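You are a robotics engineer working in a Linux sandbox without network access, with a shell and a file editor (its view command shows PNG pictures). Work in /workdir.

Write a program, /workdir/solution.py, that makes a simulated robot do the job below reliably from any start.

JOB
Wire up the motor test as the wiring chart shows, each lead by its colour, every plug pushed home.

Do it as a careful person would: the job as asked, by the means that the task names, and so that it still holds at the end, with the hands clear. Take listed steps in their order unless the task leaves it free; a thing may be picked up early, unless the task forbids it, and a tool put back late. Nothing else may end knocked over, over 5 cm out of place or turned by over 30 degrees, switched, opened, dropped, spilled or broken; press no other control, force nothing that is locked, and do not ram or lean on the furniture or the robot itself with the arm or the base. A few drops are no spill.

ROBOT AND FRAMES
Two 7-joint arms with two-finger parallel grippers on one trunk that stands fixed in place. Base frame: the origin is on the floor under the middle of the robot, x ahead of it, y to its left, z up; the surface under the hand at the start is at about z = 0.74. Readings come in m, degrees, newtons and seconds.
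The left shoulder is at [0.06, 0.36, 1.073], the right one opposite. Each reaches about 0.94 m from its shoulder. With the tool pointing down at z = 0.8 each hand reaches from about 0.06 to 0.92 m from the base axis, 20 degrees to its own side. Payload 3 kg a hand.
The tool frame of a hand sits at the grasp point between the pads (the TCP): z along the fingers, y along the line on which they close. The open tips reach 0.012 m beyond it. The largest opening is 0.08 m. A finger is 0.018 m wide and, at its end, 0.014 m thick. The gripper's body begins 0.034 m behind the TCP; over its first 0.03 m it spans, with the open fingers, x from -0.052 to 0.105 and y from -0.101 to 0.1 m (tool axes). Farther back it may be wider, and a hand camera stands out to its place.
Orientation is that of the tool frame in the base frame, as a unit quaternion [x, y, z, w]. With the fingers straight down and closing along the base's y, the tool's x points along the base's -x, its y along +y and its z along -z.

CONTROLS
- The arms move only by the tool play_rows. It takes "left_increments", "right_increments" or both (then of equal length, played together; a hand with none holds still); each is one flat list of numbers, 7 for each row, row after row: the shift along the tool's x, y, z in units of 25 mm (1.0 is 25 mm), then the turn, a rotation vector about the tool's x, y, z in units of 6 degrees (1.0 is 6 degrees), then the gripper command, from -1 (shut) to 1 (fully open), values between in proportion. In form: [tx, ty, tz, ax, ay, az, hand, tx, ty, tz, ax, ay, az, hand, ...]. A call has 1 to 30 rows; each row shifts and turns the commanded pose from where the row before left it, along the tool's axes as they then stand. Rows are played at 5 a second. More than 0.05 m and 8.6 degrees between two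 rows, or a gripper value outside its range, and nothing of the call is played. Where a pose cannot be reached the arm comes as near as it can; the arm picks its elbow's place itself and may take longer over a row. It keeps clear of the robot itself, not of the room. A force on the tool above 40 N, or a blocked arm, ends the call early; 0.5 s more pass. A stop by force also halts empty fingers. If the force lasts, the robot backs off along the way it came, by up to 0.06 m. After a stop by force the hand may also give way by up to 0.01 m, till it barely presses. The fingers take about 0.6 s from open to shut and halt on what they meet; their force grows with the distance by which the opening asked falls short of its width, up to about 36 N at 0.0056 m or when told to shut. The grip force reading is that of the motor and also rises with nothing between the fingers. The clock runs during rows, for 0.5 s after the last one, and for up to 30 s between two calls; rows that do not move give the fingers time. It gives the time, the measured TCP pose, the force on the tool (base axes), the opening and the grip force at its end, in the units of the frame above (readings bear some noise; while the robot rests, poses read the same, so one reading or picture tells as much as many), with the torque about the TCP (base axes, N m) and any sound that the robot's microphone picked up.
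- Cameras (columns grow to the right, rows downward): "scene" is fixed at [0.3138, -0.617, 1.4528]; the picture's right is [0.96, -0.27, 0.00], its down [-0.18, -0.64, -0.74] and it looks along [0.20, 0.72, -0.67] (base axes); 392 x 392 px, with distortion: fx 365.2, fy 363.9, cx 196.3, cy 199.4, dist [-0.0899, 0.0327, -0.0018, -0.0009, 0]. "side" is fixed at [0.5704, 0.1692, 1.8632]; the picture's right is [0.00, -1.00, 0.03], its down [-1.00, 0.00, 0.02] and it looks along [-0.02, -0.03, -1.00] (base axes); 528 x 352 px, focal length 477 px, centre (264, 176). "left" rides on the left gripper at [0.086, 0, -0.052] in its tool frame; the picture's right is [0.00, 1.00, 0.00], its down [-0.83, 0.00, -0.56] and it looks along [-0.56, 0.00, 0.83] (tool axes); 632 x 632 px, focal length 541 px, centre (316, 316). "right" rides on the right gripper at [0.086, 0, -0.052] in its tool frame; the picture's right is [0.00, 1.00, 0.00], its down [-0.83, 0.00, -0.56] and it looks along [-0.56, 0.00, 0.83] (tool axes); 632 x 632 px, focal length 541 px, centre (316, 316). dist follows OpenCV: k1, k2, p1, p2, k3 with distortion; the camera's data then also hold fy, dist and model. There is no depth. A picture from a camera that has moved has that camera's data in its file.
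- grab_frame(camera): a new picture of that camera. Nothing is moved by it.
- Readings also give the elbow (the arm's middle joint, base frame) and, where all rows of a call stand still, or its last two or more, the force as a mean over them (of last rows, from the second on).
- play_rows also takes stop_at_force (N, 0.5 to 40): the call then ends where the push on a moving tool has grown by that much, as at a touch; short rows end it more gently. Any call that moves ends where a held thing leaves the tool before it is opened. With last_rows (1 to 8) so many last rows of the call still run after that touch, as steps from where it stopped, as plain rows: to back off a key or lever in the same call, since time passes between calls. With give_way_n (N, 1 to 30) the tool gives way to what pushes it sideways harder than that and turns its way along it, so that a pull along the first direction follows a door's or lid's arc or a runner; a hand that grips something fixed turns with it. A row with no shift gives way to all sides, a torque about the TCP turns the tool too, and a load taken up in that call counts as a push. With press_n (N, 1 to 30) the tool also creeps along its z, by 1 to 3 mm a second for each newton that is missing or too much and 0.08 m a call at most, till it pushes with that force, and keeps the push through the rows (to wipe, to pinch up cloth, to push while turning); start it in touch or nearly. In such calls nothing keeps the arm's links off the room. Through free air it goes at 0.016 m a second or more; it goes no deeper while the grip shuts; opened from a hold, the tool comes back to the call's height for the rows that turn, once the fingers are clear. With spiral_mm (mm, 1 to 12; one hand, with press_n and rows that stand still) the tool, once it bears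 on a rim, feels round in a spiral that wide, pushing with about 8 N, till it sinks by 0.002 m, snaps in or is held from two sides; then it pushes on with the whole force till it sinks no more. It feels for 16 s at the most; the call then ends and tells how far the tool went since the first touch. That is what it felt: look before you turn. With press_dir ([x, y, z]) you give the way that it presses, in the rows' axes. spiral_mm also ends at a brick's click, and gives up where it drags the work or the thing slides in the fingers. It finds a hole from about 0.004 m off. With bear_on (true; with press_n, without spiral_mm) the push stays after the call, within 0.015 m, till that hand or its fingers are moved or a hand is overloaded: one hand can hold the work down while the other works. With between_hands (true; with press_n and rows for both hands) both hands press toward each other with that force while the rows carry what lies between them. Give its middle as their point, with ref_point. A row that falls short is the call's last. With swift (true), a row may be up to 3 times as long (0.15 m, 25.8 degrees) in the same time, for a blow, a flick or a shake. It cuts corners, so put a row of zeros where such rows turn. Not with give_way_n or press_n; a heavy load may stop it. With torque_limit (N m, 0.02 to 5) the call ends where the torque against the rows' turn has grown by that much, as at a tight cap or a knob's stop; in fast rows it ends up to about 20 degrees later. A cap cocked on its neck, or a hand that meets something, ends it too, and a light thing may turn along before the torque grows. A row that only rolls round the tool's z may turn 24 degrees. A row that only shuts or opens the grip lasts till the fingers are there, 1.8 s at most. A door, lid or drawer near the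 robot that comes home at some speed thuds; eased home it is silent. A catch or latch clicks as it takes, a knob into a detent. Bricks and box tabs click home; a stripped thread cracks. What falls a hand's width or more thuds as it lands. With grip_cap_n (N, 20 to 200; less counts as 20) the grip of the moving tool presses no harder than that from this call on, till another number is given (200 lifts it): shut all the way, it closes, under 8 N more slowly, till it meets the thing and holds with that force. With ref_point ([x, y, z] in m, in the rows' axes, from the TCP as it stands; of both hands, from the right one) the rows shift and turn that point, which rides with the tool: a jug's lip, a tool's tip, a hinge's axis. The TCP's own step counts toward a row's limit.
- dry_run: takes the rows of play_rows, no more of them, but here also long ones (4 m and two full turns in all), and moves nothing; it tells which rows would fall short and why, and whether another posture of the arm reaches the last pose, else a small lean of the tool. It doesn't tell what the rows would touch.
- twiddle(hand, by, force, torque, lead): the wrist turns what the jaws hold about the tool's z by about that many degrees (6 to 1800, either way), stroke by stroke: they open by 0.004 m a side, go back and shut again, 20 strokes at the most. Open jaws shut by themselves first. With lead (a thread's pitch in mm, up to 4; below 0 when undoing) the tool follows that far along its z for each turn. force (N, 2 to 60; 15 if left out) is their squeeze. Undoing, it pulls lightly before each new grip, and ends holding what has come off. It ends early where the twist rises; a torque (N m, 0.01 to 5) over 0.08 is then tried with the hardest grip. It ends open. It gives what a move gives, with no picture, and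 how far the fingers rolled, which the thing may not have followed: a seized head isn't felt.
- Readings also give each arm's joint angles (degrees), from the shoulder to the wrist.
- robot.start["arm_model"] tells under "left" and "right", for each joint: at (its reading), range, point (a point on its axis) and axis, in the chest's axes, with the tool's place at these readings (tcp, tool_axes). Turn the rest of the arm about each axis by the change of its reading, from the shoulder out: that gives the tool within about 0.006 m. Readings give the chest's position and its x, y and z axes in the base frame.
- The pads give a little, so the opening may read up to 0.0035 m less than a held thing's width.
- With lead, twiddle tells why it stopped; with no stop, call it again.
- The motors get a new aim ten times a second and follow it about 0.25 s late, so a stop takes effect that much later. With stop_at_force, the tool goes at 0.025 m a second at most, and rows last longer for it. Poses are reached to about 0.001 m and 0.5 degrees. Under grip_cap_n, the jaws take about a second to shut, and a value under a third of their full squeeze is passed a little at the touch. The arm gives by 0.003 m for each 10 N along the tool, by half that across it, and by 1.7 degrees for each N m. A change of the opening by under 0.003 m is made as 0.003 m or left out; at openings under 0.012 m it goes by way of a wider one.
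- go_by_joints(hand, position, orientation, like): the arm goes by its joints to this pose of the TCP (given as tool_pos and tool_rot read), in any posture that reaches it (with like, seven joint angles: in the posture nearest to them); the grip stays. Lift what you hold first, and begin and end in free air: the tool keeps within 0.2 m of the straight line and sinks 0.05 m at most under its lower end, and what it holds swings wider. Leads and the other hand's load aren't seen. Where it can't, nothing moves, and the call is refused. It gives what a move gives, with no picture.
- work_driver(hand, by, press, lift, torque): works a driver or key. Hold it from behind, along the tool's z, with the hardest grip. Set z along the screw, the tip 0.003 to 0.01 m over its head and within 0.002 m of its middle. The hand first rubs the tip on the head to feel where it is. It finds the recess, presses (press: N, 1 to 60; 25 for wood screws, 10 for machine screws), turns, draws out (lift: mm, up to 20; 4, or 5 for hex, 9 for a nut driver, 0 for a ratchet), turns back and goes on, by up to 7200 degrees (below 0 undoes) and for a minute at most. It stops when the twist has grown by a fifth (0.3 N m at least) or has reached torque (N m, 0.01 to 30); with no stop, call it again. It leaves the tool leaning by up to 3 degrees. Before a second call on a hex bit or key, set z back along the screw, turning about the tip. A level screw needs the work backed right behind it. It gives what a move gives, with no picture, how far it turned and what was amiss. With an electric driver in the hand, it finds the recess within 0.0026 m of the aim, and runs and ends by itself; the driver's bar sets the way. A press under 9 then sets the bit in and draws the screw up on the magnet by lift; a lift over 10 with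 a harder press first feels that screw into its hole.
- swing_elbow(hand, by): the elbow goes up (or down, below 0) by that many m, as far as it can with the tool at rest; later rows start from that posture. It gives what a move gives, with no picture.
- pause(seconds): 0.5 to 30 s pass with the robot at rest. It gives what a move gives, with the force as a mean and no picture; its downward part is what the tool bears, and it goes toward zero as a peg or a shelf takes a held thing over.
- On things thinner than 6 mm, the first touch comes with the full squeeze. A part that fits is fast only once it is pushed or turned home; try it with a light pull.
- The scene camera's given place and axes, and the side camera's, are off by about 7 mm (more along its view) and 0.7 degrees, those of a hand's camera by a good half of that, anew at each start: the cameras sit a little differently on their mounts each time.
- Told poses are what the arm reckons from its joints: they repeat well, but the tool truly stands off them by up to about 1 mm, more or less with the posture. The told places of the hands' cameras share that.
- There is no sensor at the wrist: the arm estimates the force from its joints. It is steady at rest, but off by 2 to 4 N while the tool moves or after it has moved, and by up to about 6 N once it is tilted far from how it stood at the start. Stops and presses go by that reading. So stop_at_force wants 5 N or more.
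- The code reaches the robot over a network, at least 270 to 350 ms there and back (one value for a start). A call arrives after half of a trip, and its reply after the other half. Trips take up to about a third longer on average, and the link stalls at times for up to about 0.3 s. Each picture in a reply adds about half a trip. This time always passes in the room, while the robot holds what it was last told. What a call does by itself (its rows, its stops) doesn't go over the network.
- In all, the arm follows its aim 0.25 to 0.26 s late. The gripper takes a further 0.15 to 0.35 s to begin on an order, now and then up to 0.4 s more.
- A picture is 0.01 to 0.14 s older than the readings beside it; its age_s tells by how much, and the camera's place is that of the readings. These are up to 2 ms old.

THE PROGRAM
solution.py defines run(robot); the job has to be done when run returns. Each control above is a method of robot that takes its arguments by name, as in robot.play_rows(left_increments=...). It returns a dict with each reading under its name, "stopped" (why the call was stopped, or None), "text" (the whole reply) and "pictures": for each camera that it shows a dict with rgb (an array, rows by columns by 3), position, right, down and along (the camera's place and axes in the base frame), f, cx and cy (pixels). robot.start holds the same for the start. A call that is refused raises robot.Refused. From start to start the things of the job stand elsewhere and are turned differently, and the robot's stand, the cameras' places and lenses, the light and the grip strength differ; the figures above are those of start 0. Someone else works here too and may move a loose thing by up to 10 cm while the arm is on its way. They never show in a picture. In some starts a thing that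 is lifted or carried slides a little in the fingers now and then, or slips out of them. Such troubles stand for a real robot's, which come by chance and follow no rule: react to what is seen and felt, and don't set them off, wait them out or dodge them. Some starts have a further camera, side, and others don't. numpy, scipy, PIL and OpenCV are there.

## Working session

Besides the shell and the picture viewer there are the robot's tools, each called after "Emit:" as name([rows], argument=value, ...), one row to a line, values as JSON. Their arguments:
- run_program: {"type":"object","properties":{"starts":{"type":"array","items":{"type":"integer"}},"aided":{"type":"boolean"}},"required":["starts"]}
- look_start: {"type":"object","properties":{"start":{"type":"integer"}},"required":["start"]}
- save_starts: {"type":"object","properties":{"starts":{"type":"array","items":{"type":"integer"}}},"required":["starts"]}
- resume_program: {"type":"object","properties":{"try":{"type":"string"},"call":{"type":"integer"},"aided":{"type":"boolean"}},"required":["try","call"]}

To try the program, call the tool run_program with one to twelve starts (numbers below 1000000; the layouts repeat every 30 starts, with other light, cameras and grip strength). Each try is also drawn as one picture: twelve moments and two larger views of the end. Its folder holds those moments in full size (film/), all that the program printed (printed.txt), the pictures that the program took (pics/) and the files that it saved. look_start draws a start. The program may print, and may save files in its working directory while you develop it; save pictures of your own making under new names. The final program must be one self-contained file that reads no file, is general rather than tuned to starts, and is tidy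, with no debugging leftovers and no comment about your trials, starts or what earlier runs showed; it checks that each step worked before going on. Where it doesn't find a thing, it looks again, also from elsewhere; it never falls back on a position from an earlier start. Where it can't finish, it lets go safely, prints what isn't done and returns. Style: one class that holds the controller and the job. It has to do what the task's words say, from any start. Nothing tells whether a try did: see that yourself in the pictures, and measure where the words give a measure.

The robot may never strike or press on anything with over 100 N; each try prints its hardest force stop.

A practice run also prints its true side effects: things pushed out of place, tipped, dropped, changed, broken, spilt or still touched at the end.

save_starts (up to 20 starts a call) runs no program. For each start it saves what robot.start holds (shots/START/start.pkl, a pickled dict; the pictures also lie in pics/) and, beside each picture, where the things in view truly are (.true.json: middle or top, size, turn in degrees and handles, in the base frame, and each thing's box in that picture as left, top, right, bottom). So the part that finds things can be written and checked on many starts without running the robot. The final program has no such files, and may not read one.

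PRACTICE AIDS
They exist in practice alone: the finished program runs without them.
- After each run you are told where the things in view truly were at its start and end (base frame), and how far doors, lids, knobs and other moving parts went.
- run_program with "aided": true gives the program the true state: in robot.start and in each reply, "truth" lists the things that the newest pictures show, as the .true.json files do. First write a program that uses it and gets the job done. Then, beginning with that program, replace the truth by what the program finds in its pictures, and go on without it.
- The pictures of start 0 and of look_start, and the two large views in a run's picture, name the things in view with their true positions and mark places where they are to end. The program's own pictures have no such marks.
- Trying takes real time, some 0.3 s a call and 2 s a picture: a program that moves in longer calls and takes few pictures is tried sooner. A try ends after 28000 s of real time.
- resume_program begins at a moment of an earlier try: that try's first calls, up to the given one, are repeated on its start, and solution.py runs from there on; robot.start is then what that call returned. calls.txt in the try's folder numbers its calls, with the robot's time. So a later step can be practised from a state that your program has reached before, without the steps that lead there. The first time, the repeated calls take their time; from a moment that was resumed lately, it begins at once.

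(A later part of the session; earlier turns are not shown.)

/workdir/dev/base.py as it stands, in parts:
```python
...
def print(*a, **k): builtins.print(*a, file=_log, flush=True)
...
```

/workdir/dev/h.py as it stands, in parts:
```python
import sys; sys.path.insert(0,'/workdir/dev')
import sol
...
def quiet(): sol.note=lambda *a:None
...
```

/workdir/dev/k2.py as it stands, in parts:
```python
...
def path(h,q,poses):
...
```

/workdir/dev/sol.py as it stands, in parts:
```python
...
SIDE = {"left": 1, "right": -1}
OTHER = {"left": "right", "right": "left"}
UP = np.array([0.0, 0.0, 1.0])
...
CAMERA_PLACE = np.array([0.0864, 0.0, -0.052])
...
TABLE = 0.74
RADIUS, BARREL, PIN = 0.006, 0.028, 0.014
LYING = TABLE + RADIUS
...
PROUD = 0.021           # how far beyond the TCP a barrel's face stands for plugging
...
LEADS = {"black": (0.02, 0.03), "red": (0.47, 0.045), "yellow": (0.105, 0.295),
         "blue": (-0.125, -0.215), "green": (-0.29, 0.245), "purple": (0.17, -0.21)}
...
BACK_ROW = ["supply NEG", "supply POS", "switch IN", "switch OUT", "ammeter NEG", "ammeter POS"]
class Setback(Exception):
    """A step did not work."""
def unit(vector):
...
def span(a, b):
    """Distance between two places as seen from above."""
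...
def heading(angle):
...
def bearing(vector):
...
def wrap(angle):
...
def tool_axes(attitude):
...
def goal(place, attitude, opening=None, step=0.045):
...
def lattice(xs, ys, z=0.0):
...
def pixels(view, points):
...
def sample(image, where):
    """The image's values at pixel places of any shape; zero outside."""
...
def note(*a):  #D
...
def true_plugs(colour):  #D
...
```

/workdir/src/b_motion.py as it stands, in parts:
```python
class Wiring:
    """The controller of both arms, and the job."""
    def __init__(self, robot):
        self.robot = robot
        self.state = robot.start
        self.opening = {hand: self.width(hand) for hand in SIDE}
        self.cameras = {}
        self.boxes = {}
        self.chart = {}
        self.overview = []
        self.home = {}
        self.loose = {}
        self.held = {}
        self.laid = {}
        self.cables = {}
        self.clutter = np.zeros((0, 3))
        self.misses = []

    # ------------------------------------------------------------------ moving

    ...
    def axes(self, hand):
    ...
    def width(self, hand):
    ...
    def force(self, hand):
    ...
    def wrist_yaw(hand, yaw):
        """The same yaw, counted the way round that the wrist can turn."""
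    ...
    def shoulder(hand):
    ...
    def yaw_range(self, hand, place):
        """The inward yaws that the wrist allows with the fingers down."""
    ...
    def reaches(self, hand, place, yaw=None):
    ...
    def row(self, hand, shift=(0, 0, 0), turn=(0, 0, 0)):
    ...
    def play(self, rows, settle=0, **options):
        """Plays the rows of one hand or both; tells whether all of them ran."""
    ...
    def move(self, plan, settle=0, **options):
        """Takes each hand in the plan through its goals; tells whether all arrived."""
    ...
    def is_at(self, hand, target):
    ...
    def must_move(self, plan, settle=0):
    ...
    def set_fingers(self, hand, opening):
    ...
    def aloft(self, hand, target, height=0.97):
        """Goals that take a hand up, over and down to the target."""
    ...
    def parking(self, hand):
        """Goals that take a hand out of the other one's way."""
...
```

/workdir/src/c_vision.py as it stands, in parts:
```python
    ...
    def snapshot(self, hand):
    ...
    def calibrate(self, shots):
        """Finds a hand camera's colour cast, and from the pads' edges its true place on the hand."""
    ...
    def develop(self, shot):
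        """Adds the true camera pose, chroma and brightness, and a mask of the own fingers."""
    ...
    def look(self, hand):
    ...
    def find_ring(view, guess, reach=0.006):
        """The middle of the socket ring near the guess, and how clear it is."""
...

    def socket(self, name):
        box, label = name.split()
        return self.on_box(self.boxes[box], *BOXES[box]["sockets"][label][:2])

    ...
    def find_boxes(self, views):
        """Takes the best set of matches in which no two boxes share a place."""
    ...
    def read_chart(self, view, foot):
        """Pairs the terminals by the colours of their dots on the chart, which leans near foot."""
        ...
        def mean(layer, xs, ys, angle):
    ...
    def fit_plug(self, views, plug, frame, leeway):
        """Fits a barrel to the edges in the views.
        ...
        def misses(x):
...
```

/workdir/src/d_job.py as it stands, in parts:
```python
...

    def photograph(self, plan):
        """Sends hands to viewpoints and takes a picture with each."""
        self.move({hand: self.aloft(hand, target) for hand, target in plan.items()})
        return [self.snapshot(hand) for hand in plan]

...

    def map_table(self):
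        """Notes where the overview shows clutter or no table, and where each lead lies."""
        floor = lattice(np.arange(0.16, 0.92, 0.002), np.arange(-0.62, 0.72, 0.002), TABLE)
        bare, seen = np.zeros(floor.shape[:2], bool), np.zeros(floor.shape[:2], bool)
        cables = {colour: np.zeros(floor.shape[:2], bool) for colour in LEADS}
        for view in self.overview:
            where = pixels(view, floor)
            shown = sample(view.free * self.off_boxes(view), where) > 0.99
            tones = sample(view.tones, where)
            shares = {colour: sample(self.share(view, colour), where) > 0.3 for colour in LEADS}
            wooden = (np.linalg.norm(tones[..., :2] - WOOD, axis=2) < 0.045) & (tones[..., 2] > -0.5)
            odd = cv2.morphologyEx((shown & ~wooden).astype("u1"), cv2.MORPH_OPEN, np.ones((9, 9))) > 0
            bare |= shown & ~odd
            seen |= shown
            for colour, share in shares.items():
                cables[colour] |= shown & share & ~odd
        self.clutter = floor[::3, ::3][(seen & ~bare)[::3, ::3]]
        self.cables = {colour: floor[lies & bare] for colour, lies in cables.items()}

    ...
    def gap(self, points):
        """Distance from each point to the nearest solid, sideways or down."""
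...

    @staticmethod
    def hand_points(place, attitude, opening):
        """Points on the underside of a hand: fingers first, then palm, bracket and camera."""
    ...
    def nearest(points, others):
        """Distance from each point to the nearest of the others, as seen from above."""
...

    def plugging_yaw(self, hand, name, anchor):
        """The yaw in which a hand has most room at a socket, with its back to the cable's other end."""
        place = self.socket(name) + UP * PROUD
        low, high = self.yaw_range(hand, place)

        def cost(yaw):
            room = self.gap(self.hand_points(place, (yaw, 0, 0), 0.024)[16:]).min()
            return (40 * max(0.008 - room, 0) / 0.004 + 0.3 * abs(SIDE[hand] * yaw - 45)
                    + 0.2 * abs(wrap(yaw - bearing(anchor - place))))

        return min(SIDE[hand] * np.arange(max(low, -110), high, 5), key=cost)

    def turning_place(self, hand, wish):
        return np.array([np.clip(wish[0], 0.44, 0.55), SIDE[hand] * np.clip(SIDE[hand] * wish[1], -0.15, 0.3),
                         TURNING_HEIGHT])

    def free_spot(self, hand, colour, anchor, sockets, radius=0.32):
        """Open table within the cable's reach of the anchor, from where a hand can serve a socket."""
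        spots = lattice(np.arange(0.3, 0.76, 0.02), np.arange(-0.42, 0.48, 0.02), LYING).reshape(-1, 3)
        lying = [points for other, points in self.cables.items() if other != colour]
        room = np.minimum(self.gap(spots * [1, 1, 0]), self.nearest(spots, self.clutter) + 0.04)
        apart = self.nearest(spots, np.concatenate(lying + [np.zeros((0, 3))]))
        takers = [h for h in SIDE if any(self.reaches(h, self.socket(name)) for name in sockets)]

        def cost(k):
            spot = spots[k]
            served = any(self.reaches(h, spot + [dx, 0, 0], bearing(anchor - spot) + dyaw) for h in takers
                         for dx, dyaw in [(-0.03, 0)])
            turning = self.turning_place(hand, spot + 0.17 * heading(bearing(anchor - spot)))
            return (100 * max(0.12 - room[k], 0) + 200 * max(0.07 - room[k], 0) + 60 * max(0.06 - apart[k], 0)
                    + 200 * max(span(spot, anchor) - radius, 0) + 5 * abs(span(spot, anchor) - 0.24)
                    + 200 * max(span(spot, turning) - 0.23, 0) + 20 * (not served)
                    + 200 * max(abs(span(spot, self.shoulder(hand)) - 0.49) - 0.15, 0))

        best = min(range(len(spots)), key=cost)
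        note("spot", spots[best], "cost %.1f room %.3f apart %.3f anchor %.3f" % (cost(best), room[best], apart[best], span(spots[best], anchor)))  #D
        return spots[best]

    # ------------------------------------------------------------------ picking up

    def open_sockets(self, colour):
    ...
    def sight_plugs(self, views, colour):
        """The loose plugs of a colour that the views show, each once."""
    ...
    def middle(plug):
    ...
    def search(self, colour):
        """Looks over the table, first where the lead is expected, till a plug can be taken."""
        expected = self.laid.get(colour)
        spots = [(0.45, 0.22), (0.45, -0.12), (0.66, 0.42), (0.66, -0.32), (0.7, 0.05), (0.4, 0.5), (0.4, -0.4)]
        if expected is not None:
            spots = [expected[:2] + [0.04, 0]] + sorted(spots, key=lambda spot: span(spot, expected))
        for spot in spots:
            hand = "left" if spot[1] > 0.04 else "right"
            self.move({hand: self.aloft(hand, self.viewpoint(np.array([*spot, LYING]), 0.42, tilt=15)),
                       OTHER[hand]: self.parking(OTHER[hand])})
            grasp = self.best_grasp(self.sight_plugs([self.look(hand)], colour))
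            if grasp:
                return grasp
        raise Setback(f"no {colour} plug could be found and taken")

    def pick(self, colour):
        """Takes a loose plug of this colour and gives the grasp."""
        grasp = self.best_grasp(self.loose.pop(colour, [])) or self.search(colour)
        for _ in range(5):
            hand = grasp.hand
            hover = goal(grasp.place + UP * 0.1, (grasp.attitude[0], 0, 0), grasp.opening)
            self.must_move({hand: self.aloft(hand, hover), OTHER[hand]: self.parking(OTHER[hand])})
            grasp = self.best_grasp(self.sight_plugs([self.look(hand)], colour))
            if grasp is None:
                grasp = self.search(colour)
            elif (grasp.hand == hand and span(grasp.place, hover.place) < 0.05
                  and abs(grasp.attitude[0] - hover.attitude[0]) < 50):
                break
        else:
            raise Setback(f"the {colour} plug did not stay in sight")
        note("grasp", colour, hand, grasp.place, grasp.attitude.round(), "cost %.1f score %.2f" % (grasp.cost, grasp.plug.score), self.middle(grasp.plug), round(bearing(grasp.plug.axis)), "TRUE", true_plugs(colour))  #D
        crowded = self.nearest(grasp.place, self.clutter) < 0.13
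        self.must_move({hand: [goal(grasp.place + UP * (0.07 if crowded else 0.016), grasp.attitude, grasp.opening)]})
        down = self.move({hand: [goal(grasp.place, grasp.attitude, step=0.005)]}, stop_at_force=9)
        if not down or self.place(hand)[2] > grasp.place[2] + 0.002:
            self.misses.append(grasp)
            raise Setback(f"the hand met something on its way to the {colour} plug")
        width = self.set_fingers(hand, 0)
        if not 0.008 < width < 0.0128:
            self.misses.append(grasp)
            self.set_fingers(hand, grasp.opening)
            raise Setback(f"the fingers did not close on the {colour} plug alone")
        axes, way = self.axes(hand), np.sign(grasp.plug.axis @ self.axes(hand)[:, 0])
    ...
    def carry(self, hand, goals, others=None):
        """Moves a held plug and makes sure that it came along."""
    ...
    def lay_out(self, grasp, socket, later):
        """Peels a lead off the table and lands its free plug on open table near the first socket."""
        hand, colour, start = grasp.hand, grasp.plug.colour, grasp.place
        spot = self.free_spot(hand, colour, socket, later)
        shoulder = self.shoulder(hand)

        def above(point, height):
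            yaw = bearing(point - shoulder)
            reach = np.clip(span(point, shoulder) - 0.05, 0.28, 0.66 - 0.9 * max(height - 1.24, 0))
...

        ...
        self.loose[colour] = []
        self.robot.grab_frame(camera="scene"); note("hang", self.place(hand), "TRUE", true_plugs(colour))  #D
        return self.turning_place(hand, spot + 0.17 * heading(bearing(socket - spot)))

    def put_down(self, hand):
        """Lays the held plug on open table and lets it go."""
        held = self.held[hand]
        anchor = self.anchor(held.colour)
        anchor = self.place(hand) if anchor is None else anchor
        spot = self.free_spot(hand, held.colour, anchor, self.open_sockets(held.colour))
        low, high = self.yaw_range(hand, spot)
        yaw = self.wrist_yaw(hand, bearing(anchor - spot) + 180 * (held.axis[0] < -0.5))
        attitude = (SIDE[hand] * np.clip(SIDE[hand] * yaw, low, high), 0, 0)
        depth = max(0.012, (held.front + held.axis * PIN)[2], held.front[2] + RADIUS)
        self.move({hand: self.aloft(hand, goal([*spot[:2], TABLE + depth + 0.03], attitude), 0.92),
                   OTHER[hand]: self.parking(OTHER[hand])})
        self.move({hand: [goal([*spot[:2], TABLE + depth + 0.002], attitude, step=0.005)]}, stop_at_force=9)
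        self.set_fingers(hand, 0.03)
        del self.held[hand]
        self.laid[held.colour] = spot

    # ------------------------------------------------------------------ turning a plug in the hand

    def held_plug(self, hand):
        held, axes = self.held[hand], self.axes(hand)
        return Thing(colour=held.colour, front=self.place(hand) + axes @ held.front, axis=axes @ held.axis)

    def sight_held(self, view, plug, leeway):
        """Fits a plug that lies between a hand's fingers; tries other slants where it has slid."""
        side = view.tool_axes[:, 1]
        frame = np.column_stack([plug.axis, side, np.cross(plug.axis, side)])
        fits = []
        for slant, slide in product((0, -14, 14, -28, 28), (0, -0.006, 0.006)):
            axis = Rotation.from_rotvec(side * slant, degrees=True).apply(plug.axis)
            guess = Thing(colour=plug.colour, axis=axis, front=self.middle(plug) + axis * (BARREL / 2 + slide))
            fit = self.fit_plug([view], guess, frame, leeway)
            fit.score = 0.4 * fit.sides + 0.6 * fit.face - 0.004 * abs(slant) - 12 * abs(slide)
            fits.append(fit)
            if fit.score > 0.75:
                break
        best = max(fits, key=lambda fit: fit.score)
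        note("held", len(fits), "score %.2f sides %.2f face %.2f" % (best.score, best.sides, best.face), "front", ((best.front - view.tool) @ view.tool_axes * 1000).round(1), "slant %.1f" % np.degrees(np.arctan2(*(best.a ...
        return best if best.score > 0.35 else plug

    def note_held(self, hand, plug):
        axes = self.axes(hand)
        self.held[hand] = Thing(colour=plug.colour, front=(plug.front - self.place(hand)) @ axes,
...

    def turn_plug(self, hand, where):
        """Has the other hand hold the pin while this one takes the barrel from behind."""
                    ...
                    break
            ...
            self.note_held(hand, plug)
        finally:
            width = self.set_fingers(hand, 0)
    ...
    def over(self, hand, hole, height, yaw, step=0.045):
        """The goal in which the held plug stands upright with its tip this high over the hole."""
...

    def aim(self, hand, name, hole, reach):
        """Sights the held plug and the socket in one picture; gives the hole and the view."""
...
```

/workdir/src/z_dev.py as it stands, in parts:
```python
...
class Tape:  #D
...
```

View /workdir/v/a.png

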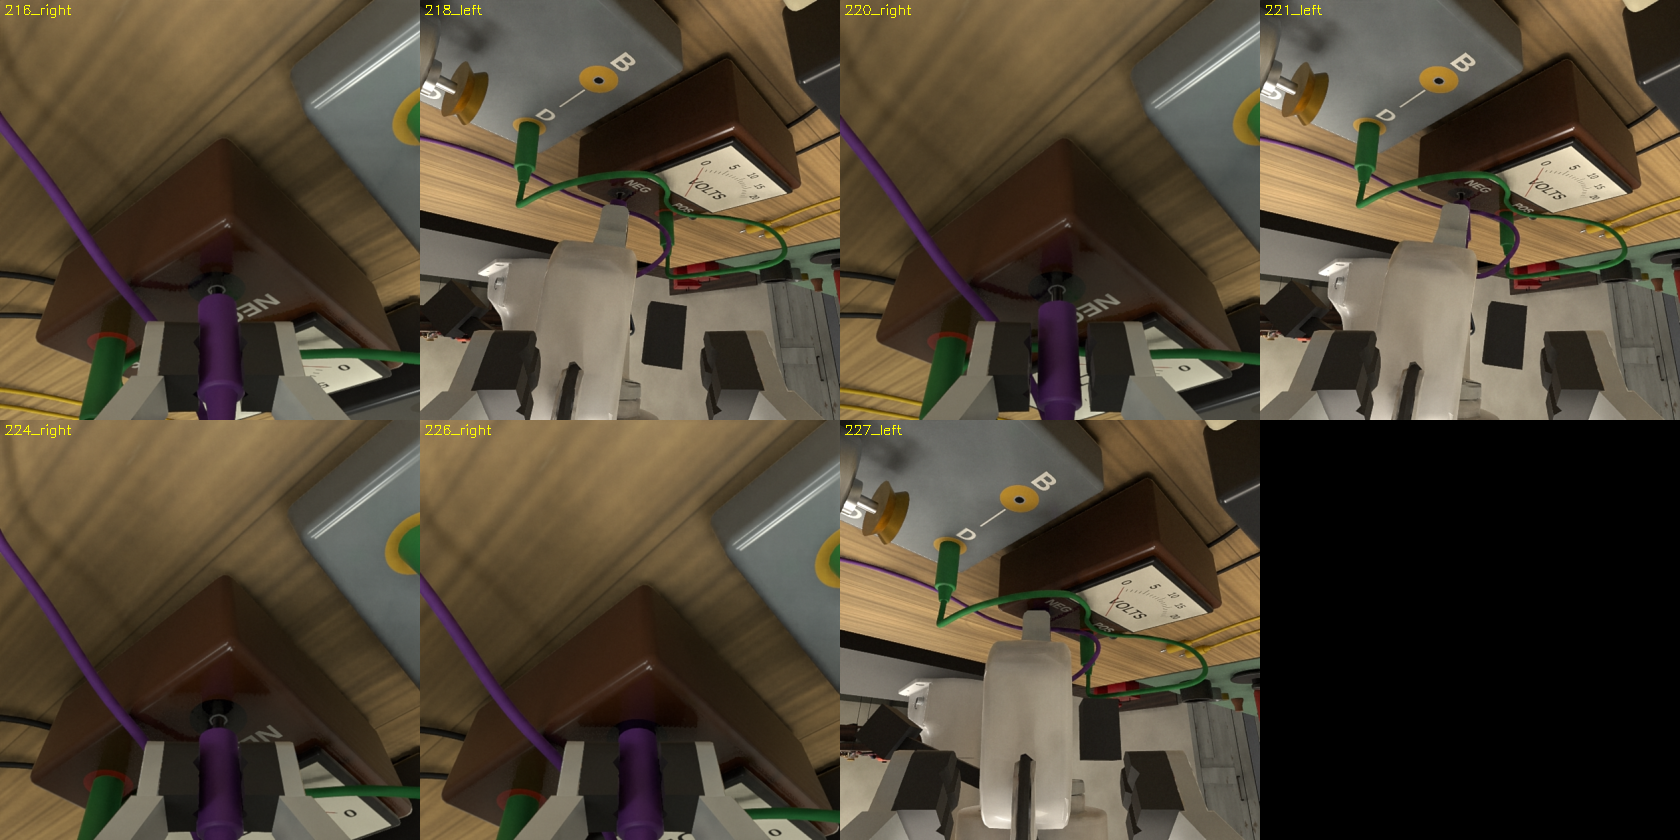

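```bash
cd /workdir && python3 - <<'E'
import re
def sub(f, old, new, cnt=1):
    s=open(f).read(); assert s.count(old)>=1, old; open(f,'w').write(s.replace(old,new,cnt))
def between(f, a, b, new):
    s=open(f).read(); i=s.index(a); j=s.index(b,i) if b else len(s); open(f,'w').write(s[:i]+new+s[j:])
B='src/b_motion.py'; D='src/d_job.py'; C='src/c_vision.py'
sub(B,'''    @staticmethod
    def viewpoint(''','''    def drift(self, hand):
        """How far the upper arm has rolled; rows let it creep toward the joints' limits."""
        return abs(self.state[hand + "_joint angles"][2])

    def unwind(self, hand, target):
        """Goes by the joints to the target, into the posture with the elbow up."""
        swing = -SIDE[hand] * bearing(target.place - self.shoulder(hand))
        try:
            self.state = self.robot.go_by_joints(
                hand=hand, position=target.place.tolist(),
                orientation=Rotation.from_matrix(tool_axes(target.attitude)).as_quat().tolist(),
                like=[swing, -15, 0, 135, 0, 55, float(swing + SIDE[hand] * target.attitude[0])])
            note("   unwind", hand, np.round(self.state[hand + "_joint angles"]).astype(int), self.state["stopped"])  #D
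        except self.robot.Refused:
            note("   unwind refused", hand, target.place, target.attitude)  #D
            pass

    def send(self, targets):
        """Sends empty hands to their targets, and a hand with none out of the way."""
        for stuck in (False, True):
            drifted = [hand for hand in targets if stuck or self.drift(hand) > 25]
            if drifted:
                self.clear_hands([hand for hand in SIDE if hand not in targets or len(targets) > 1])
            for hand in drifted:
                place = targets[hand].place
                self.unwind(hand, goal([*place[:2], max(place[2], 1.0)], targets[hand].attitude))
            if self.move({hand: self.aloft(hand, targets[hand]) if hand in targets else self.parking(hand)
                          for hand in SIDE}):
                return
        raise Setback("an arm did not get where it was sent")

    def clear_hands(self, parked=SIDE):
        """Parks these hands and lifts any other."""
        plan = {}
        for hand in SIDE:
            here = self.place(hand)
            goals = self.parking(hand) if hand in parked else [goal([*here[:2], max(here[2], 1.0)], self.attitude(hand))]
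            if not self.is_at(hand, goals[-1]):
                plan[hand] = goals
        if plan:
            self.move(plan)

    @staticmethod
    def viewpoint(''')
sub(B,'''        self.misses = []
''','''        self.misses = []
        self.stuck = set()
''')

between(D,'    def photograph(','    def map_table(','''    def photograph(self, targets):
        """Sends hands to viewpoints and takes a picture with each."""
        self.send(targets)
        return [self.snapshot(hand) for hand in targets]

    def survey(self):
        """Looks over the table and notes where the boxes, the leads and the loose plugs are."""
        shots = []
        for x, ys, tilt in ((0.62, (0.47, -0.36), 22), (0.68, (0.24, -0.1), 22), (0.53, (0.2, -0.14), 3)):
            shots += self.photograph({hand: self.viewpoint(np.array([x, y, LYING]), 0.5, tilt=tilt)
                                      for hand, y in zip(SIDE, ys)})
        if not self.cameras:
            self.cameras = {hand: self.calibrate([s for s in shots if s.hand == hand]) for hand in SIDE}
        self.overview = [self.develop(shot) for shot in shots]
        further = [(0.6, 0.17), (0.74, 0.3), (0.55, 0.33)]
        while not self.find_boxes(self.overview):
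            if not further:
                raise Setback("the boxes were not found")
            x, y = further.pop(0)
            self.overview += map(self.develop, self.photograph(
                {hand: self.viewpoint(np.array([x, y - 0.34 * (hand == "right"), LYING]), 0.46, tilt=12)
                 for hand in SIDE}))
        self.map_table()
        if not self.chart:
            self.consult_chart()
        self.loose = {colour: self.sight_plugs(self.overview, colour) for colour in LEADS if self.open_sockets(colour)}

    def consult_chart(self):
        foot = np.mean([self.socket(name) for name in BACK_ROW], 0) + [0.2, 0, 0.07]
        for hand, shift, distance in (("left", 0, 0.52), ("right", 0, 0.52), ("left", 0.06, 0.46),
                                      ("right", -0.06, 0.58)):
            self.send({hand: self.viewpoint(foot + [0, shift, 0], distance, -12 * SIDE[hand], -12)})
            self.chart = self.read_chart(self.look(hand), foot)
            note(self.chart)  #D
            if self.chart:
                return
        raise Setback("the wiring chart could not be read")

''')
between(D,'    def plugging_yaw(','    def turning_place(','''    def plugging_yaw(self, hand, name, anchor):
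        """The yaw in which a hand has room at a socket and lets the cable fall clear of the others.

        The cable leaves by the hand's back, which should face the robot and the lead's other end.
        """
        place = self.socket(name) + UP * PROUD
        low, high = self.yaw_range(hand, place)

        def cost(yaw):
            room = self.gap(self.hand_points(place, (yaw, 0, 0), 0.024)[16:]).min()
            away = abs(wrap(yaw - bearing(anchor - place)))
            return (1e4 * max(0.008 - room, 0) + 0.06 * abs(SIDE[hand] * yaw - 60) + 0.3 * abs(wrap(yaw - 180))
                    + 0.4 * span(anchor, place) * away + 0.5 * max(away - 110, 0))

        return min(SIDE[hand] * np.arange(max(low + 15, -200), high - 5, 5), key=cost)

''')
between(D,'    def free_spot(','    # ------------------------------------------------------------------ picking up','''    def free_spot(self, hand, colour, anchor, sockets):
        """Open table within the cable's reach of the anchor, from where a hand can serve a socket."""
        spots = lattice(np.arange(0.3, 0.76, 0.02), np.arange(-0.42, 0.48, 0.02), LYING).reshape(-1, 3)
        lying = [points for other, points in self.cables.items() if other != colour]
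        room = np.minimum(self.gap(spots * [1, 1, 0]), self.nearest(spots, self.clutter) + 0.04)
        apart = self.nearest(spots, np.concatenate(lying + [np.zeros((0, 3))]))
        takers = [h for h in SIDE if any(self.reaches(h, self.socket(name)) for name in sockets)]

        def cost(k):
            spot, length = spots[k], span(spots[k], anchor)
            served = any(self.reaches(h, spot - [0.03, 0, 0], bearing(anchor - spot)) for h in takers)
            turning = self.turning_place(hand, spot + 0.17 * heading(bearing(anchor - spot)))
            return (100 * max(0.11 - room[k], 0) + 200 * max(0.07 - room[k], 0) + 60 * max(0.06 - apart[k], 0)
                    + 200 * max(length - 0.32, 0) + 5 * abs(length - 0.24) + 50 * max(0.34 - spot[0], 0)
                    + 200 * max(span(spot, turning) - 0.23, 0) + 20 * (not served)
                    + 200 * max(abs(span(spot, self.shoulder(hand)) - 0.49) - 0.15, 0))

        best = min(range(len(spots)), key=cost)
        note("spot", spots[best], "cost %.1f room %.3f apart %.3f anchor %.3f" % (cost(best), room[best], apart[best], span(spots[best], anchor)))  #D
        return spots[best]

''')
sub(D,'''            self.move({hand: self.aloft(hand, self.viewpoint(np.array([*spot, LYING]), 0.42, tilt=15)),
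                       OTHER[hand]: self.parking(OTHER[hand])})
''','''            self.send({hand: self.viewpoint(np.array([*spot, LYING]), 0.42, tilt=15)})
''')
sub(D,'''            self.must_move({hand: self.aloft(hand, hover), OTHER[hand]: self.parking(OTHER[hand])})
''','''            self.send({hand: hover})
''')
sub(D,'''        self.must_move({hand: [goal(grasp.place + UP * (0.07 if crowded else 0.016), grasp.attitude, grasp.opening)]})
        down = self.move({hand: [goal(grasp.place, grasp.attitude, step=0.005)]}, stop_at_force=9)
''','''        self.must_move({hand: [goal(grasp.place + UP * (0.07 if crowded else 0.04), grasp.attitude, grasp.opening)]})
        down = self.move({hand: [goal(grasp.place, grasp.attitude, step=0.005)]}, stop_at_force=10)
''')
sub(D,'''        self.robot.grab_frame(camera="scene"); note("hang", self.place(hand), "TRUE", true_plugs(colour))  #D
''','')
between(D,'    def put_down(','    # ------------------------------------------------------------------ turning a plug','''    def put_down(self, hand):
        """Lays the held plug on open table, its back toward the lead's other end, and lets it go."""
        held = self.held[hand]
        anchor = self.anchor(held.colour)
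        anchor = self.place(hand) if anchor is None else anchor
        spot = self.free_spot(hand, held.colour, anchor, self.open_sockets(held.colour))
        low, high = self.yaw_range(hand, spot)
        yaw = self.wrist_yaw(hand, bearing(anchor - spot) + 180 * (held.axis[0] < -0.5))
        attitude = (SIDE[hand] * np.clip(SIDE[hand] * yaw, low + 10, high - 10), 0, -30 * (held.axis[2] > 0.7))
        sinking = -tool_axes(attitude)[2]
        depth = max(0.012, (held.front + held.axis * PIN) @ sinking + 0.002, held.front @ sinking + RADIUS)
        self.move({hand: self.aloft(hand, goal([*spot[:2], TABLE + depth + 0.04], attitude), 0.92),
                   OTHER[hand]: self.parking(OTHER[hand])})
        self.move({hand: [goal([*spot[:2], TABLE + depth + 0.002], attitude, step=0.005)]}, stop_at_force=10)
        self.set_fingers(hand, 0.03)
        del self.held[hand]
        self.laid[held.colour] = spot

''')
between(D,'    def sight_held(','    def note_held(','''    def sight_held(self, view, plug, leeway):
        """Fits a plug that lies between a hand's fingers; tries other poses where it has slid."""
        side = view.tool_axes[:, 1]
        frame = np.column_stack([plug.axis, side, np.cross(plug.axis, side)])
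        fits = []
        for slant, slide, sag in product((0, -15, 15, -30, 30), (0, 0.006, -0.006), (0, 0.005, -0.005)):
            axis = Rotation.from_rotvec(side * slant, degrees=True).apply(plug.axis)
            guess = Thing(colour=plug.colour, axis=axis,
                          front=self.middle(plug) + axis * (BARREL / 2 + slide) + frame[:, 2] * sag)
            fit = self.fit_plug([view], guess, frame, (*leeway[:3], 5, leeway[4]) if slant else leeway)
            fit.score = 0.4 * fit.sides + 0.6 * fit.face - 0.15 * bool(slant) - 12 * np.hypot(slide, sag)
            fits.append(fit)
            if fit.score > 0.66:
                break
        best = max(fits, key=lambda fit: fit.score)
        note("held", len(fits), "score %.2f sides %.2f face %.2f" % (best.score, best.sides, best.face), "front", ((best.front - view.tool) @ view.tool_axes * 1000).round(1), "slant %.1f" % np.degrees(np.arctan2(*(best.axis @ view.tool_axes)[::2])), "TRUE", [((np.array(c) - view.tool) @ view.tool_axes * 1000).round(1).tolist() + [y, t] for c, y, t in true_plugs(plug.colour) if span(c, view.tool) < 0.05 and abs(c[2] - view.tool[2]) < 0.04])  #D
        return best if best.score > 0.35 else plug

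''')
between(D,'''            self.set_fingers(hand, 0.03)
            for again in''','''        finally:''','''            self.set_fingers(hand, 0.03)
            behind = (yaw, 0, bearing([-plug.axis[2], plug.axis[1] * -SIDE[hand]]) % 360)
            self.must_move({hand: [goal(plug.front - plug.axis * PROUD, behind)]})
            plug = self.sight_held(self.look(hand), plug, (2, 1.5, 1.5, 0.2, 2))
            self.note_held(hand, plug)
            if np.abs(self.held[hand].front - [0, 0, PROUD]).max() > 0.0015:
                self.must_move({hand: [goal(plug.front - plug.axis * PROUD, behind)]})
                self.note_held(hand, plug)
''')
between(D,'    def aim(',None,'''    def aim(self, hand, hole, reach):
        """Sights the held plug and the socket in one picture; gives the hole and the view."""
        view = self.look(hand)
        self.note_held(hand, self.sight_held(view, self.held_plug(hand), (1.2, 1, 1, 0.2, 1)))
        found, clearness = self.find_ring(view, hole, reach)
        note("ring", ((found - hole) * 1000).round(1), "%.2f" % clearness)  #D
        return (found if clearness > 0.08 else None), view

    def inspect_socket(self, hand, name, yaw):
        """Looks straight down on a socket, and clears it of cables; gives the place of its hole."""
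        hole, attitude = self.socket(name), (yaw, 0, 14)
        overhead = goal([*hole[:2], 1.03] - tool_axes(attitude) @ CAMERA_PLACE, attitude, step=0.03)
        rise = []
        for length in (0.014, 0.02, 0.026, None):
            self.carry(hand, rise + [overhead], {OTHER[hand]: self.parking(OTHER[hand])})
            hole, view = self.aim(hand, hole, 0.014)
            if hole is None:
                raise Setback(f"the socket {name} was not where it had been")
            if self.drift(hand) > 65:
                self.unwind(hand, overhead)
            way = self.cable_over(view, hole)
            if way is None or length is None:
                return hole
            rise = self.sweep(hand, hole, yaw, way, length)

    def sweep(self, hand, hole, yaw, way, length):
        """Pushes a cable off a socket with the held plug's pin; gives the goals that lift it again."""
        def room(way):
            end = self.over(hand, hole + way * length, 0, yaw)
            return self.gap(self.hand_points(end.place, end.attitude, 0.012)).min()

        way = way if room(way) > min(0.002, room(-way)) else -way
        start, end = hole - way * 0.011, hole + way * length
        note("sweep", way, length, room(way))  #D
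        self.carry(hand, [self.over(hand, start, 0.06, yaw, 0.03), self.over(hand, start, 0.012, yaw, 0.02)])
        self.move({hand: [self.over(hand, start, 0.0005, yaw, 0.004), self.over(hand, end, 0.0005, yaw, 0.004)]},
                  stop_at_force=8)
        return [self.over(hand, end - way * 0.003, 0.01, yaw, 0.005), self.over(hand, end, 0.06, yaw, 0.03)]

    def insert(self, hand, name):
        colour = self.held[hand].colour
        yaw = self.plugging_yaw(hand, name, self.anchor(colour))
        note("insert", name, hand, "yaw", yaw)  #D
        hole = self.inspect_socket(hand, name, yaw)
        self.carry(hand, [self.over(hand, hole, 0.06, yaw, 0.03), self.over(hand, hole, 0.012, yaw, 0.02)])
        closer, view = self.aim(hand, hole, 0.004)
        hole = hole if closer is None else closer
        self.boxes[name.split()[0]].place += hole - self.socket(name)
        mouth = self.enter(hand, hole, yaw, view)
        if mouth is None:
            raise Setback(f"the {colour} plug did not find the socket {name}")
        if not self.press(hand, mouth, yaw):
            self.stuck.add(name)
        note("home", name, name not in self.stuck, ((self.tip(hand) - hole) @ tool_axes((yaw, 0, 0)) * 1000).round(1))  #D
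        self.home[name] = colour
        del self.held[hand]
        self.set_fingers(hand, 0.024)
        self.move({hand: [goal(self.place(hand) + UP * 0.03, self.attitude(hand), step=0.015),
                          goal([*self.place(hand)[:2], 1.0], self.attitude(hand))]})
        if self.drift(hand) > 40:
            self.unwind(hand, goal(self.place(hand), (0, 0, 0)))

    def tip(self, hand):
        plug = self.held_plug(hand)
        return plug.front + plug.axis * PIN

    def enter(self, hand, hole, yaw, view):
        """Feels the pin into the hole with light pecks; gives the tip's place as it went in.

        The picture tells the tip's place only along a slanting line of sight, so the height of a
        touch beside the hole also tells how far beside it was.
        """
        sight = self.tip(hand) - view.place
        slant = sight * [1, 1, 0] / -sight[2]
        ahead = unit(slant)
        aside = np.cross(UP, ahead)
        touches = []
        for forth, side in ((0, 0), (0, 0), (1.3, 0), (-1.3, 0), (0, 1.4), (0, -1.4), (2.6, 0), (-2.6, 0),
                            (1.3, 1.4), (-1.3, -1.4), (1.3, -1.4), (-1.3, 1.4)):
            late = min(touches, default=0)
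            mouth = hole + (forth * ahead + side * aside) / 1000 + 0.7 * late * slant - UP * late
            for _ in range(2):
                self.carry(hand, [self.over(hand, mouth, 0.003, yaw, 0.005)])
                if span(self.tip(hand), mouth) < 0.0006:
                    break
            start, sent = self.tip(hand), np.zeros(3)
            for reach, enough in ((0.0055, 0.0018), (0.0085, 0.0045)):
                down = (mouth - UP * reach - start) @ self.axes(hand) - sent
                ran = self.play({hand: [self.row(hand, down / 2)] * 2}, 1)
                sent += down
                depth = mouth[2] - self.tip(hand)[2]
                note("peck", (forth, side), "start", ((start - mouth) * 1000).round(1), "end", ((self.tip(hand) - mouth) * 1000).round(1), "depth %.1f" % ((depth + late) * 1000), "F", self.force(hand))  #D
                if ran and depth > 0.0047:
                    return mouth
                if not ran or depth < enough:
                    break
            touches.append(depth + late)
            if ran:
                self.play({hand: [self.row(hand, -sent)]})
            if min(touches) < -0.005:
                break
        return None

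    def press(self, hand, mouth, yaw):
        """Pushes the entered plug home and takes the load off; regrips a plug that binds."""
        for push in (26, 30, 30, 30):
            way = (-UP @ self.axes(hand)).tolist()
            self.play({hand: [self.row(hand)] * 8}, press_n=push, press_dir=way)
            home = "snap" in str(self.state.get("heard"))
            note("press", push, home, "depth %.1f" % ((mouth[2] - self.tip(hand)[2]) * 1000), self.tip(hand), "F", self.force(hand), "w", self.width(hand))  #D
            self.play({hand: [self.row(hand)] * 4}, press_n=4, press_dir=way)
            if home:
                return True
            standing = Thing(colour=self.held[hand].colour, axis=-UP,
                             front=np.append(mouth[:2], self.held_plug(hand).front[2]))
            self.set_fingers(hand, 0.018)
            standing = self.sight_held(self.look(hand), standing, (2, 1.5, 1, 2, 2))
            self.move({hand: [goal(standing.front + UP * PROUD, (yaw, 0, 0))]})
            self.set_fingers(hand, 0)
            self.note_held(hand, standing)
        return False

    # ------------------------------------------------------------------ the job

    def wire(self, colour):
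        """Brings one loose plug of this colour into a socket, or to where the other hand can."""
        sockets = self.open_sockets(colour)
        grasp = self.pick(colour)
        hand = grasp.hand
        name = min(sockets, key=lambda n: (not self.reaches(hand, self.socket(n)),
                                           n in BACK_ROW, span(self.socket(n), self.shoulder(hand))))
        if len(sockets) == 2:
            where = self.lay_out(grasp, self.socket(name), [n for n in sockets if n != name or not grasp.direct])
        else:
            where = self.turning_place(hand, self.anchor(colour) + [-0.15, -0.04 * SIDE[hand], 0])
        if grasp.direct:
            self.turn_plug(hand, where)
            self.insert(hand, name)
        else:
            self.put_down(hand)

    def recover(self):
        """Lays down what is held and lifts the hands."""
        for hand in SIDE:
            if hand in self.held and self.width(hand) < 0.007:
                del self.held[hand]
            if hand not in self.held:
                self.opening[hand] = max(self.opening[hand], 0.024)
            if self.place(hand)[2] < 0.9:
                self.move({hand: [goal([*self.place(hand)[:2], 0.92], self.attitude(hand), step=0.02)]})
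        for hand in list(self.held):
            self.put_down(hand)

    def next_lead(self, setbacks):
        """The front sockets come first, as the cables fall toward the robot; a troublesome lead waits."""
        leads = [colour for colour in LEADS if self.open_sockets(colour) and setbacks[colour] < 6]
        return min(leads, default=None, key=lambda colour: (
            setbacks[colour] // 3, len(self.open_sockets(colour)),
            sum(name in BACK_ROW for name in self.chart[colour]), span(*map(self.socket, self.chart[colour]))))

    def work(self):
        setbacks, surveyed = dict.fromkeys([None, *LEADS], 0), False
        for _ in range(40):
            colour = None
            try:
                if not surveyed:
                    self.recover()
                    self.survey()
                    surveyed = True
                colour = self.next_lead(setbacks)
                if colour is None or self.state["clock"] > 1200:  #D
                    break  #D
                if colour is None:
                    break
                note("=====", colour, self.open_sockets(colour))  #D
                self.wire(colour)
            except Setback as setback:
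                note("SETBACK", setback)  #D
                setbacks[colour] += 1
                surveyed = False
                if setbacks[None] > 3:
                    break
        self.recover()
        self.photograph({hand: self.viewpoint(np.array([0.56, y, LYING]), 0.48, tilt=5) for hand, y in zip(SIDE, (0.22, -0.12))})  #D
        self.clear_hands()
        print("not plugged:", [name for colour in self.chart for name in self.open_sockets(colour)], self.stuck)
''')
sub(C,'''    def socket(self, name):''','''    def cable_over(self, view, hole):
        """The way from a hole to the cable that crosses its socket, if one does."""
        circle = np.array([heading(angle) for angle in range(0, 360, 5)])
        chords = []
        for colour in LEADS:
            share = sample(self.share(view, colour), pixels(view, hole + np.multiply.outer((0.012, 0.0135), circle)))
            ridge = share.mean(0) - np.maximum(np.roll(share, 5, 1), np.roll(share, -5, 1)).mean(0)
            first = ridge.argmax()
            second = np.where(circle @ circle[first] < 0.5, ridge, 0).argmax()
            offset = 0.0127 * np.linalg.norm(circle[first] + circle[second]) / 2
            if ridge[second] > 0.35 and offset < 0.009:
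                way = unit(np.cross(circle[first] - circle[second], UP))
                chords.append((offset, way if way @ circle[first] > 0 else -way))
                note("cable", colour, "offset %.1f" % (offset * 1000), ridge[first].round(2), ridge[second].round(2))  #D
        return min(chords, key=lambda chord: chord[0])[1] if chords else None

    def socket(self, name):''')
E
python3 build.py dev; sed -n '/def turn_plug/,/plugging in/p' src/d_job.py
```

```text
1329 lines
    def turn_plug(self, hand, where):
        """Has the other hand hold the pin while this one takes the barrel from behind."""
        helper, yaw, held = OTHER[hand], 90 * SIDE[hand], self.held[hand]
        attitude = (yaw, 0, 125 - np.degrees(np.arctan2(held.axis[0], held.axis[2])))

        def at_pin(plug, back):
            tilt = bearing([-plug.axis[2], plug.axis[1] * -SIDE[hand]]) % 360 - 200
            axes = tool_axes((yaw, 0, tilt))
            return goal(plug.front + plug.axis * 0.004 - axes[:, 2] * (0.012 + back), (yaw, 0, tilt), 0.026,
                        0.045 if back else 0.02)

        wanted = Thing(front=where, axis=tool_axes((yaw, 0, 125))[:, 2])
        rise = [goal([*self.place(hand)[:2], 0.9], self.attitude(hand), step=0.03)] * int(self.place(hand)[2] < 0.88)
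        self.carry(hand, rise + [goal(where - tool_axes(attitude) @ held.front, attitude, step=0.03)],
                   {helper: self.aloft(helper, at_pin(wanted, 0.2), 1.0)})
        plug = self.sight_held(self.look(hand), self.held_plug(hand), (3, 1, 1.5, 4, 1))
        self.note_held(hand, plug)
        self.must_move({helper: [at_pin(plug, 0.03), at_pin(plug, 0)]})
        if not 0.0012 < self.set_fingers(helper, 0) < 0.0045:
            self.set_fingers(helper, 0.026)
            self.move({helper: [at_pin(plug, 0.08)]})
            raise Setback(f"the pin of the {plug.colour} plug was missed")
        try:
            self.set_fingers(hand, 0.03)
            behind = (yaw, 0, bearing([-plug.axis[2], plug.axis[1] * -SIDE[hand]]) % 360)
            self.must_move({hand: [goal(plug.front - plug.axis * PROUD, behind)]})
            plug = self.sight_held(self.look(hand), plug, (2, 1.5, 1.5, 0.2, 2))
            self.note_held(hand, plug)
            if np.abs(self.held[hand].front - [0, 0, PROUD]).max() > 0.0015:
                self.must_move({hand: [goal(plug.front - plug.axis * PROUD, behind)]})
                self.note_held(hand, plug)
        finally:
            width = self.set_fingers(hand, 0)
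            self.set_fingers(helper, 0.026)
            self.move({helper: [at_pin(plug, 0.06)]})
        if not 0.009 < width < 0.0128:
            raise Setback(f"the {plug.colour} plug was not taken over")

    # ------------------------------------------------------------------ plugging in
```

```bash
cd /workdir && cat > dev/ed.py <<'E'
def sub(f, old, new, cnt=1):
    s=open(f).read(); assert s.count(old)>=1, old; open(f,'w').write(s.replace(old,new,cnt))
def between(f, a, b, new):
    s=open(f).read(); i=s.index(a); j=s.index(b,i) if b else len(s); open(f,'w').write(s[:i]+new+s[j:])
A='/workdir/src/a_head.py'; B='/workdir/src/b_motion.py'; D='/workdir/src/d_job.py'; C='/workdir/src/c_vision.py'; Z='/workdir/src/z_dev.py'
E
cat > /tmp/e.py <<'E'
import sys; sys.path.insert(0,'/workdir/dev')
from ed import *
sub(B,'''                          for hand in SIDE}):
                return
        raise Setback("an arm did not get where it was sent")
''','''                          for hand in SIDE}):
                return True
        return False
''')
sub(B,'and a hand with none out of the way."""','and a hand with none out of the way; tells if they arrived."""')
sub(D,'''            self.send({hand: hover})
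''','''            if not self.send({hand: hover}):
                self.misses.append(grasp)
                raise Setback(f"the hand did not get over the {colour} plug")
''')
sub(D,'''        mouth = self.enter(hand, hole, yaw, view)
        if mouth is None:
            raise Setback(f"the {colour} plug did not find the socket {name}")
        if not self.press(hand, mouth, yaw):
            self.stuck.add(name)
''','''        for mouth in self.feel_for(hand, hole, yaw, view):
            if self.press(hand, 26):
                break
            if self.tip(hand)[2] < mouth[2] - 0.0065:
                if not self.ease_home(hand, mouth, yaw):
                    self.stuck.add(name)
                break
        else:
            raise Setback(f"the {colour} plug did not find the socket {name}")
''')
between(D,'    def enter(','    # ------------------------------------------------------------------ the job','''    def feel_for(self, hand, hole, yaw, view):
        """Pecks round a hole with the pin; yields the place of its mouth whenever the pin sinks in.

        The picture tells the tip's place only along a slanting line of sight, so the height of a
        touch beside the hole also tells how far beside it was.
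        """
        sight = self.tip(hand) - view.place
        slant = sight * [1, 1, 0] / -sight[2]
        ahead = unit(slant)
        aside = np.cross(UP, ahead)
        touches = []
        for forth, side in ((0, 0), (0, 0), (1.3, 0), (-1.3, 0), (0, 1.4), (0, -1.4), (2.6, 0), (-2.6, 0),
                            (1.3, 1.4), (-1.3, -1.4), (1.3, -1.4), (-1.3, 1.4)):
            late = min(touches, default=0)
            mouth = hole + (forth * ahead + side * aside) / 1000 + 0.7 * late * slant - UP * late
            for _ in range(2):
                self.carry(hand, [self.over(hand, mouth, 0.003, yaw, 0.005)])
                if span(self.tip(hand), mouth) < 0.0006:
                    break
            stroke = (mouth - UP * 0.0055 - self.tip(hand)) @ self.axes(hand)
            start = self.tip(hand)  #D
            for stroke in (stroke, 0.003 * unit(stroke)):
                ran = self.play({hand: [self.row(hand, stroke / 2)] * 2}, 1)
                depth = mouth[2] - self.tip(hand)[2]
                note("peck", (forth, side), "start", ((start - mouth) * 1000).round(1), "end", ((self.tip(hand) - mouth) * 1000).round(1), "depth %.1f" % ((depth + late) * 1000), "F", self.force(hand))  #D
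                if not (ran and 0.0018 < depth < 0.0047):
                    break
            if ran and depth >= 0.0047:
                yield mouth
            touches.append(depth + late)
            self.play({hand: [self.row(hand, 0.013 * UP @ self.axes(hand))]})
            if min(touches) < -0.005:
                return

    def press(self, hand, push):
        """Pushes the held plug down and takes the load off again; tells whether it snapped home."""
        way = (-UP @ self.axes(hand)).tolist()
        self.play({hand: [self.row(hand)] * 8}, press_n=push, press_dir=way)
        snapped = "snap" in str(self.state.get("heard"))
        note("press", push, snapped, self.tip(hand), "F", self.force(hand), "w", self.width(hand))  #D
        self.play({hand: [self.row(hand)] * 4}, press_n=4, press_dir=way)
        return snapped

    def ease_home(self, hand, mouth, yaw):
        """Lets a plug that binds in its socket right itself, takes it anew and presses again."""
        for _ in range(3):
            standing = Thing(colour=self.held[hand].colour, axis=-UP,
                             front=np.append(mouth[:2], self.held_plug(hand).front[2]))
            self.set_fingers(hand, 0.018)
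            standing = self.sight_held(self.look(hand), standing, (2, 1.5, 1, 2, 2))
            self.move({hand: [goal(standing.front + UP * PROUD, (yaw, 0, 0))]})
            if self.set_fingers(hand, 0) < 0.007:
                raise Setback(f"the {standing.colour} plug fell out of its socket")
            self.note_held(hand, standing)
            if self.press(hand, 30):
                return True
        return False

''')
sub(D,'''        self.recover()
        self.photograph({hand: self.viewpoint(np.array([0.56''','''        self.recover()
        self.photograph({hand: self.viewpoint(np.array([0.56''')
sub(C,'''            if ridge[second] > 0.35 and offset < 0.009:''','''            if ridge[second] > 0.15: note("   ridge", colour, ridge[first].round(2), ridge[second].round(2), offset.round(4))  #D
            if ridge[second] > 0.35 and offset < 0.009:''')
E
python3 /tmp/e.py && python3 build.py dev && cat > dev/t6.py <<'E'
from h import *
import re
for run in ('014_start0','014_start3','014_start6'):
    w=Wiring(Tape(None,'/workdir/runs/'+run,9999)); ss=shots(run)
    n0=sol.note; quiet()
    w.cameras={h:w.calibrate([s for s in ss[:6] if s.hand==h]) for h in SIDE}
    w.find_boxes([w.develop(s) for s in ss[:6]]); sol.note=n0
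    info={}
    for l in open('/workdir/runs/%s/log.txt'%run):
        p=l.split()
        if len(p)>3 and p[2]=='ring' and int(p[0])-2 not in info: info[int(p[0])]=p[3]+' '+p[4]
    for s in ss:
        if s.n in info:
            v=w.develop(s); hole,c=w.find_ring(v,w.socket(info[s.n]),0.012)
            print(run,s.n,info[s.n],round(c,2),w.cable_over(v,hole))
E
python3 dev/t6.py
```

```text
1338 lines
014_start0 31 stand D 0.3 None
  0    0    ridge green 1.0 0.99 0.0073
  0    0 cable green offset 7.3 1.0 0.99
014_start0 60 voltmeter POS 0.28 [ 0.9397  0.342  -0.    ]
014_start0 91 voltmeter NEG 0.21 None
014_start0 120 stand C 0.3 None
014_start3 34 stand D 0.32 None
014_start3 71 stand D 0.32 None
  0    0    ridge black 0.59 0.22 0.0049
014_start3 107 voltmeter POS 0.31 None
014_start3 136 stand D 0.34 None
  0    0    ridge purple 1.0 1.0 0.0077
  0    0 cable purple offset 7.7 1.0 1.0
014_start3 169 voltmeter NEG 0.23 [-0.5373 -0.8434  0.    ]
014_start3 205 stand C 0.19 None
014_start3 241 stand C 0.2 None
  0    0    ridge black 0.66 0.48 0.0049
  0    0 cable black offset 4.9 0.66 0.48
  0    0    ridge purple 1.0 0.99 0.0054
  0    0 cable purple offset 5.4 1.0 0.99
014_start3 278 stand C 0.14 [ 0.7934 -0.6088  0.    ]
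014_start3 314 stand C 0.23 None
014_start6 31 stand D 0.3 None
  0    0    ridge green 0.97 0.95 0.0043
  0    0 cable green offset 4.3 0.97 0.95
014_start6 59 voltmeter POS 0.28 [ 0.5736  0.8192 -0.    ]
014_start6 151 voltmeter NEG 0.31 None
014_start6 186 voltmeter NEG 0.29 None
014_start6 266 voltmeter NEG 0.29 None
```

```bash
cd /workdir && cat > /tmp/e.py <<'E'
import sys; sys.path.insert(0,'/workdir/dev')
from ed import *
sub(C,'''    def cable_over(self, view, hole):''','''    def cable_over(self, view, hole, colours):''')
sub(C,'''        chords = []
        for colour in LEADS:''','''        chords = []
        for colour in colours:''')
sub(D,'''            way = self.cable_over(view, hole)''','''            way = self.cable_over(view, hole, set(self.laid) - {self.held[hand].colour})''')
E
python3 /tmp/e.py && python3 build.py dev
```

```text
1338 lines
```

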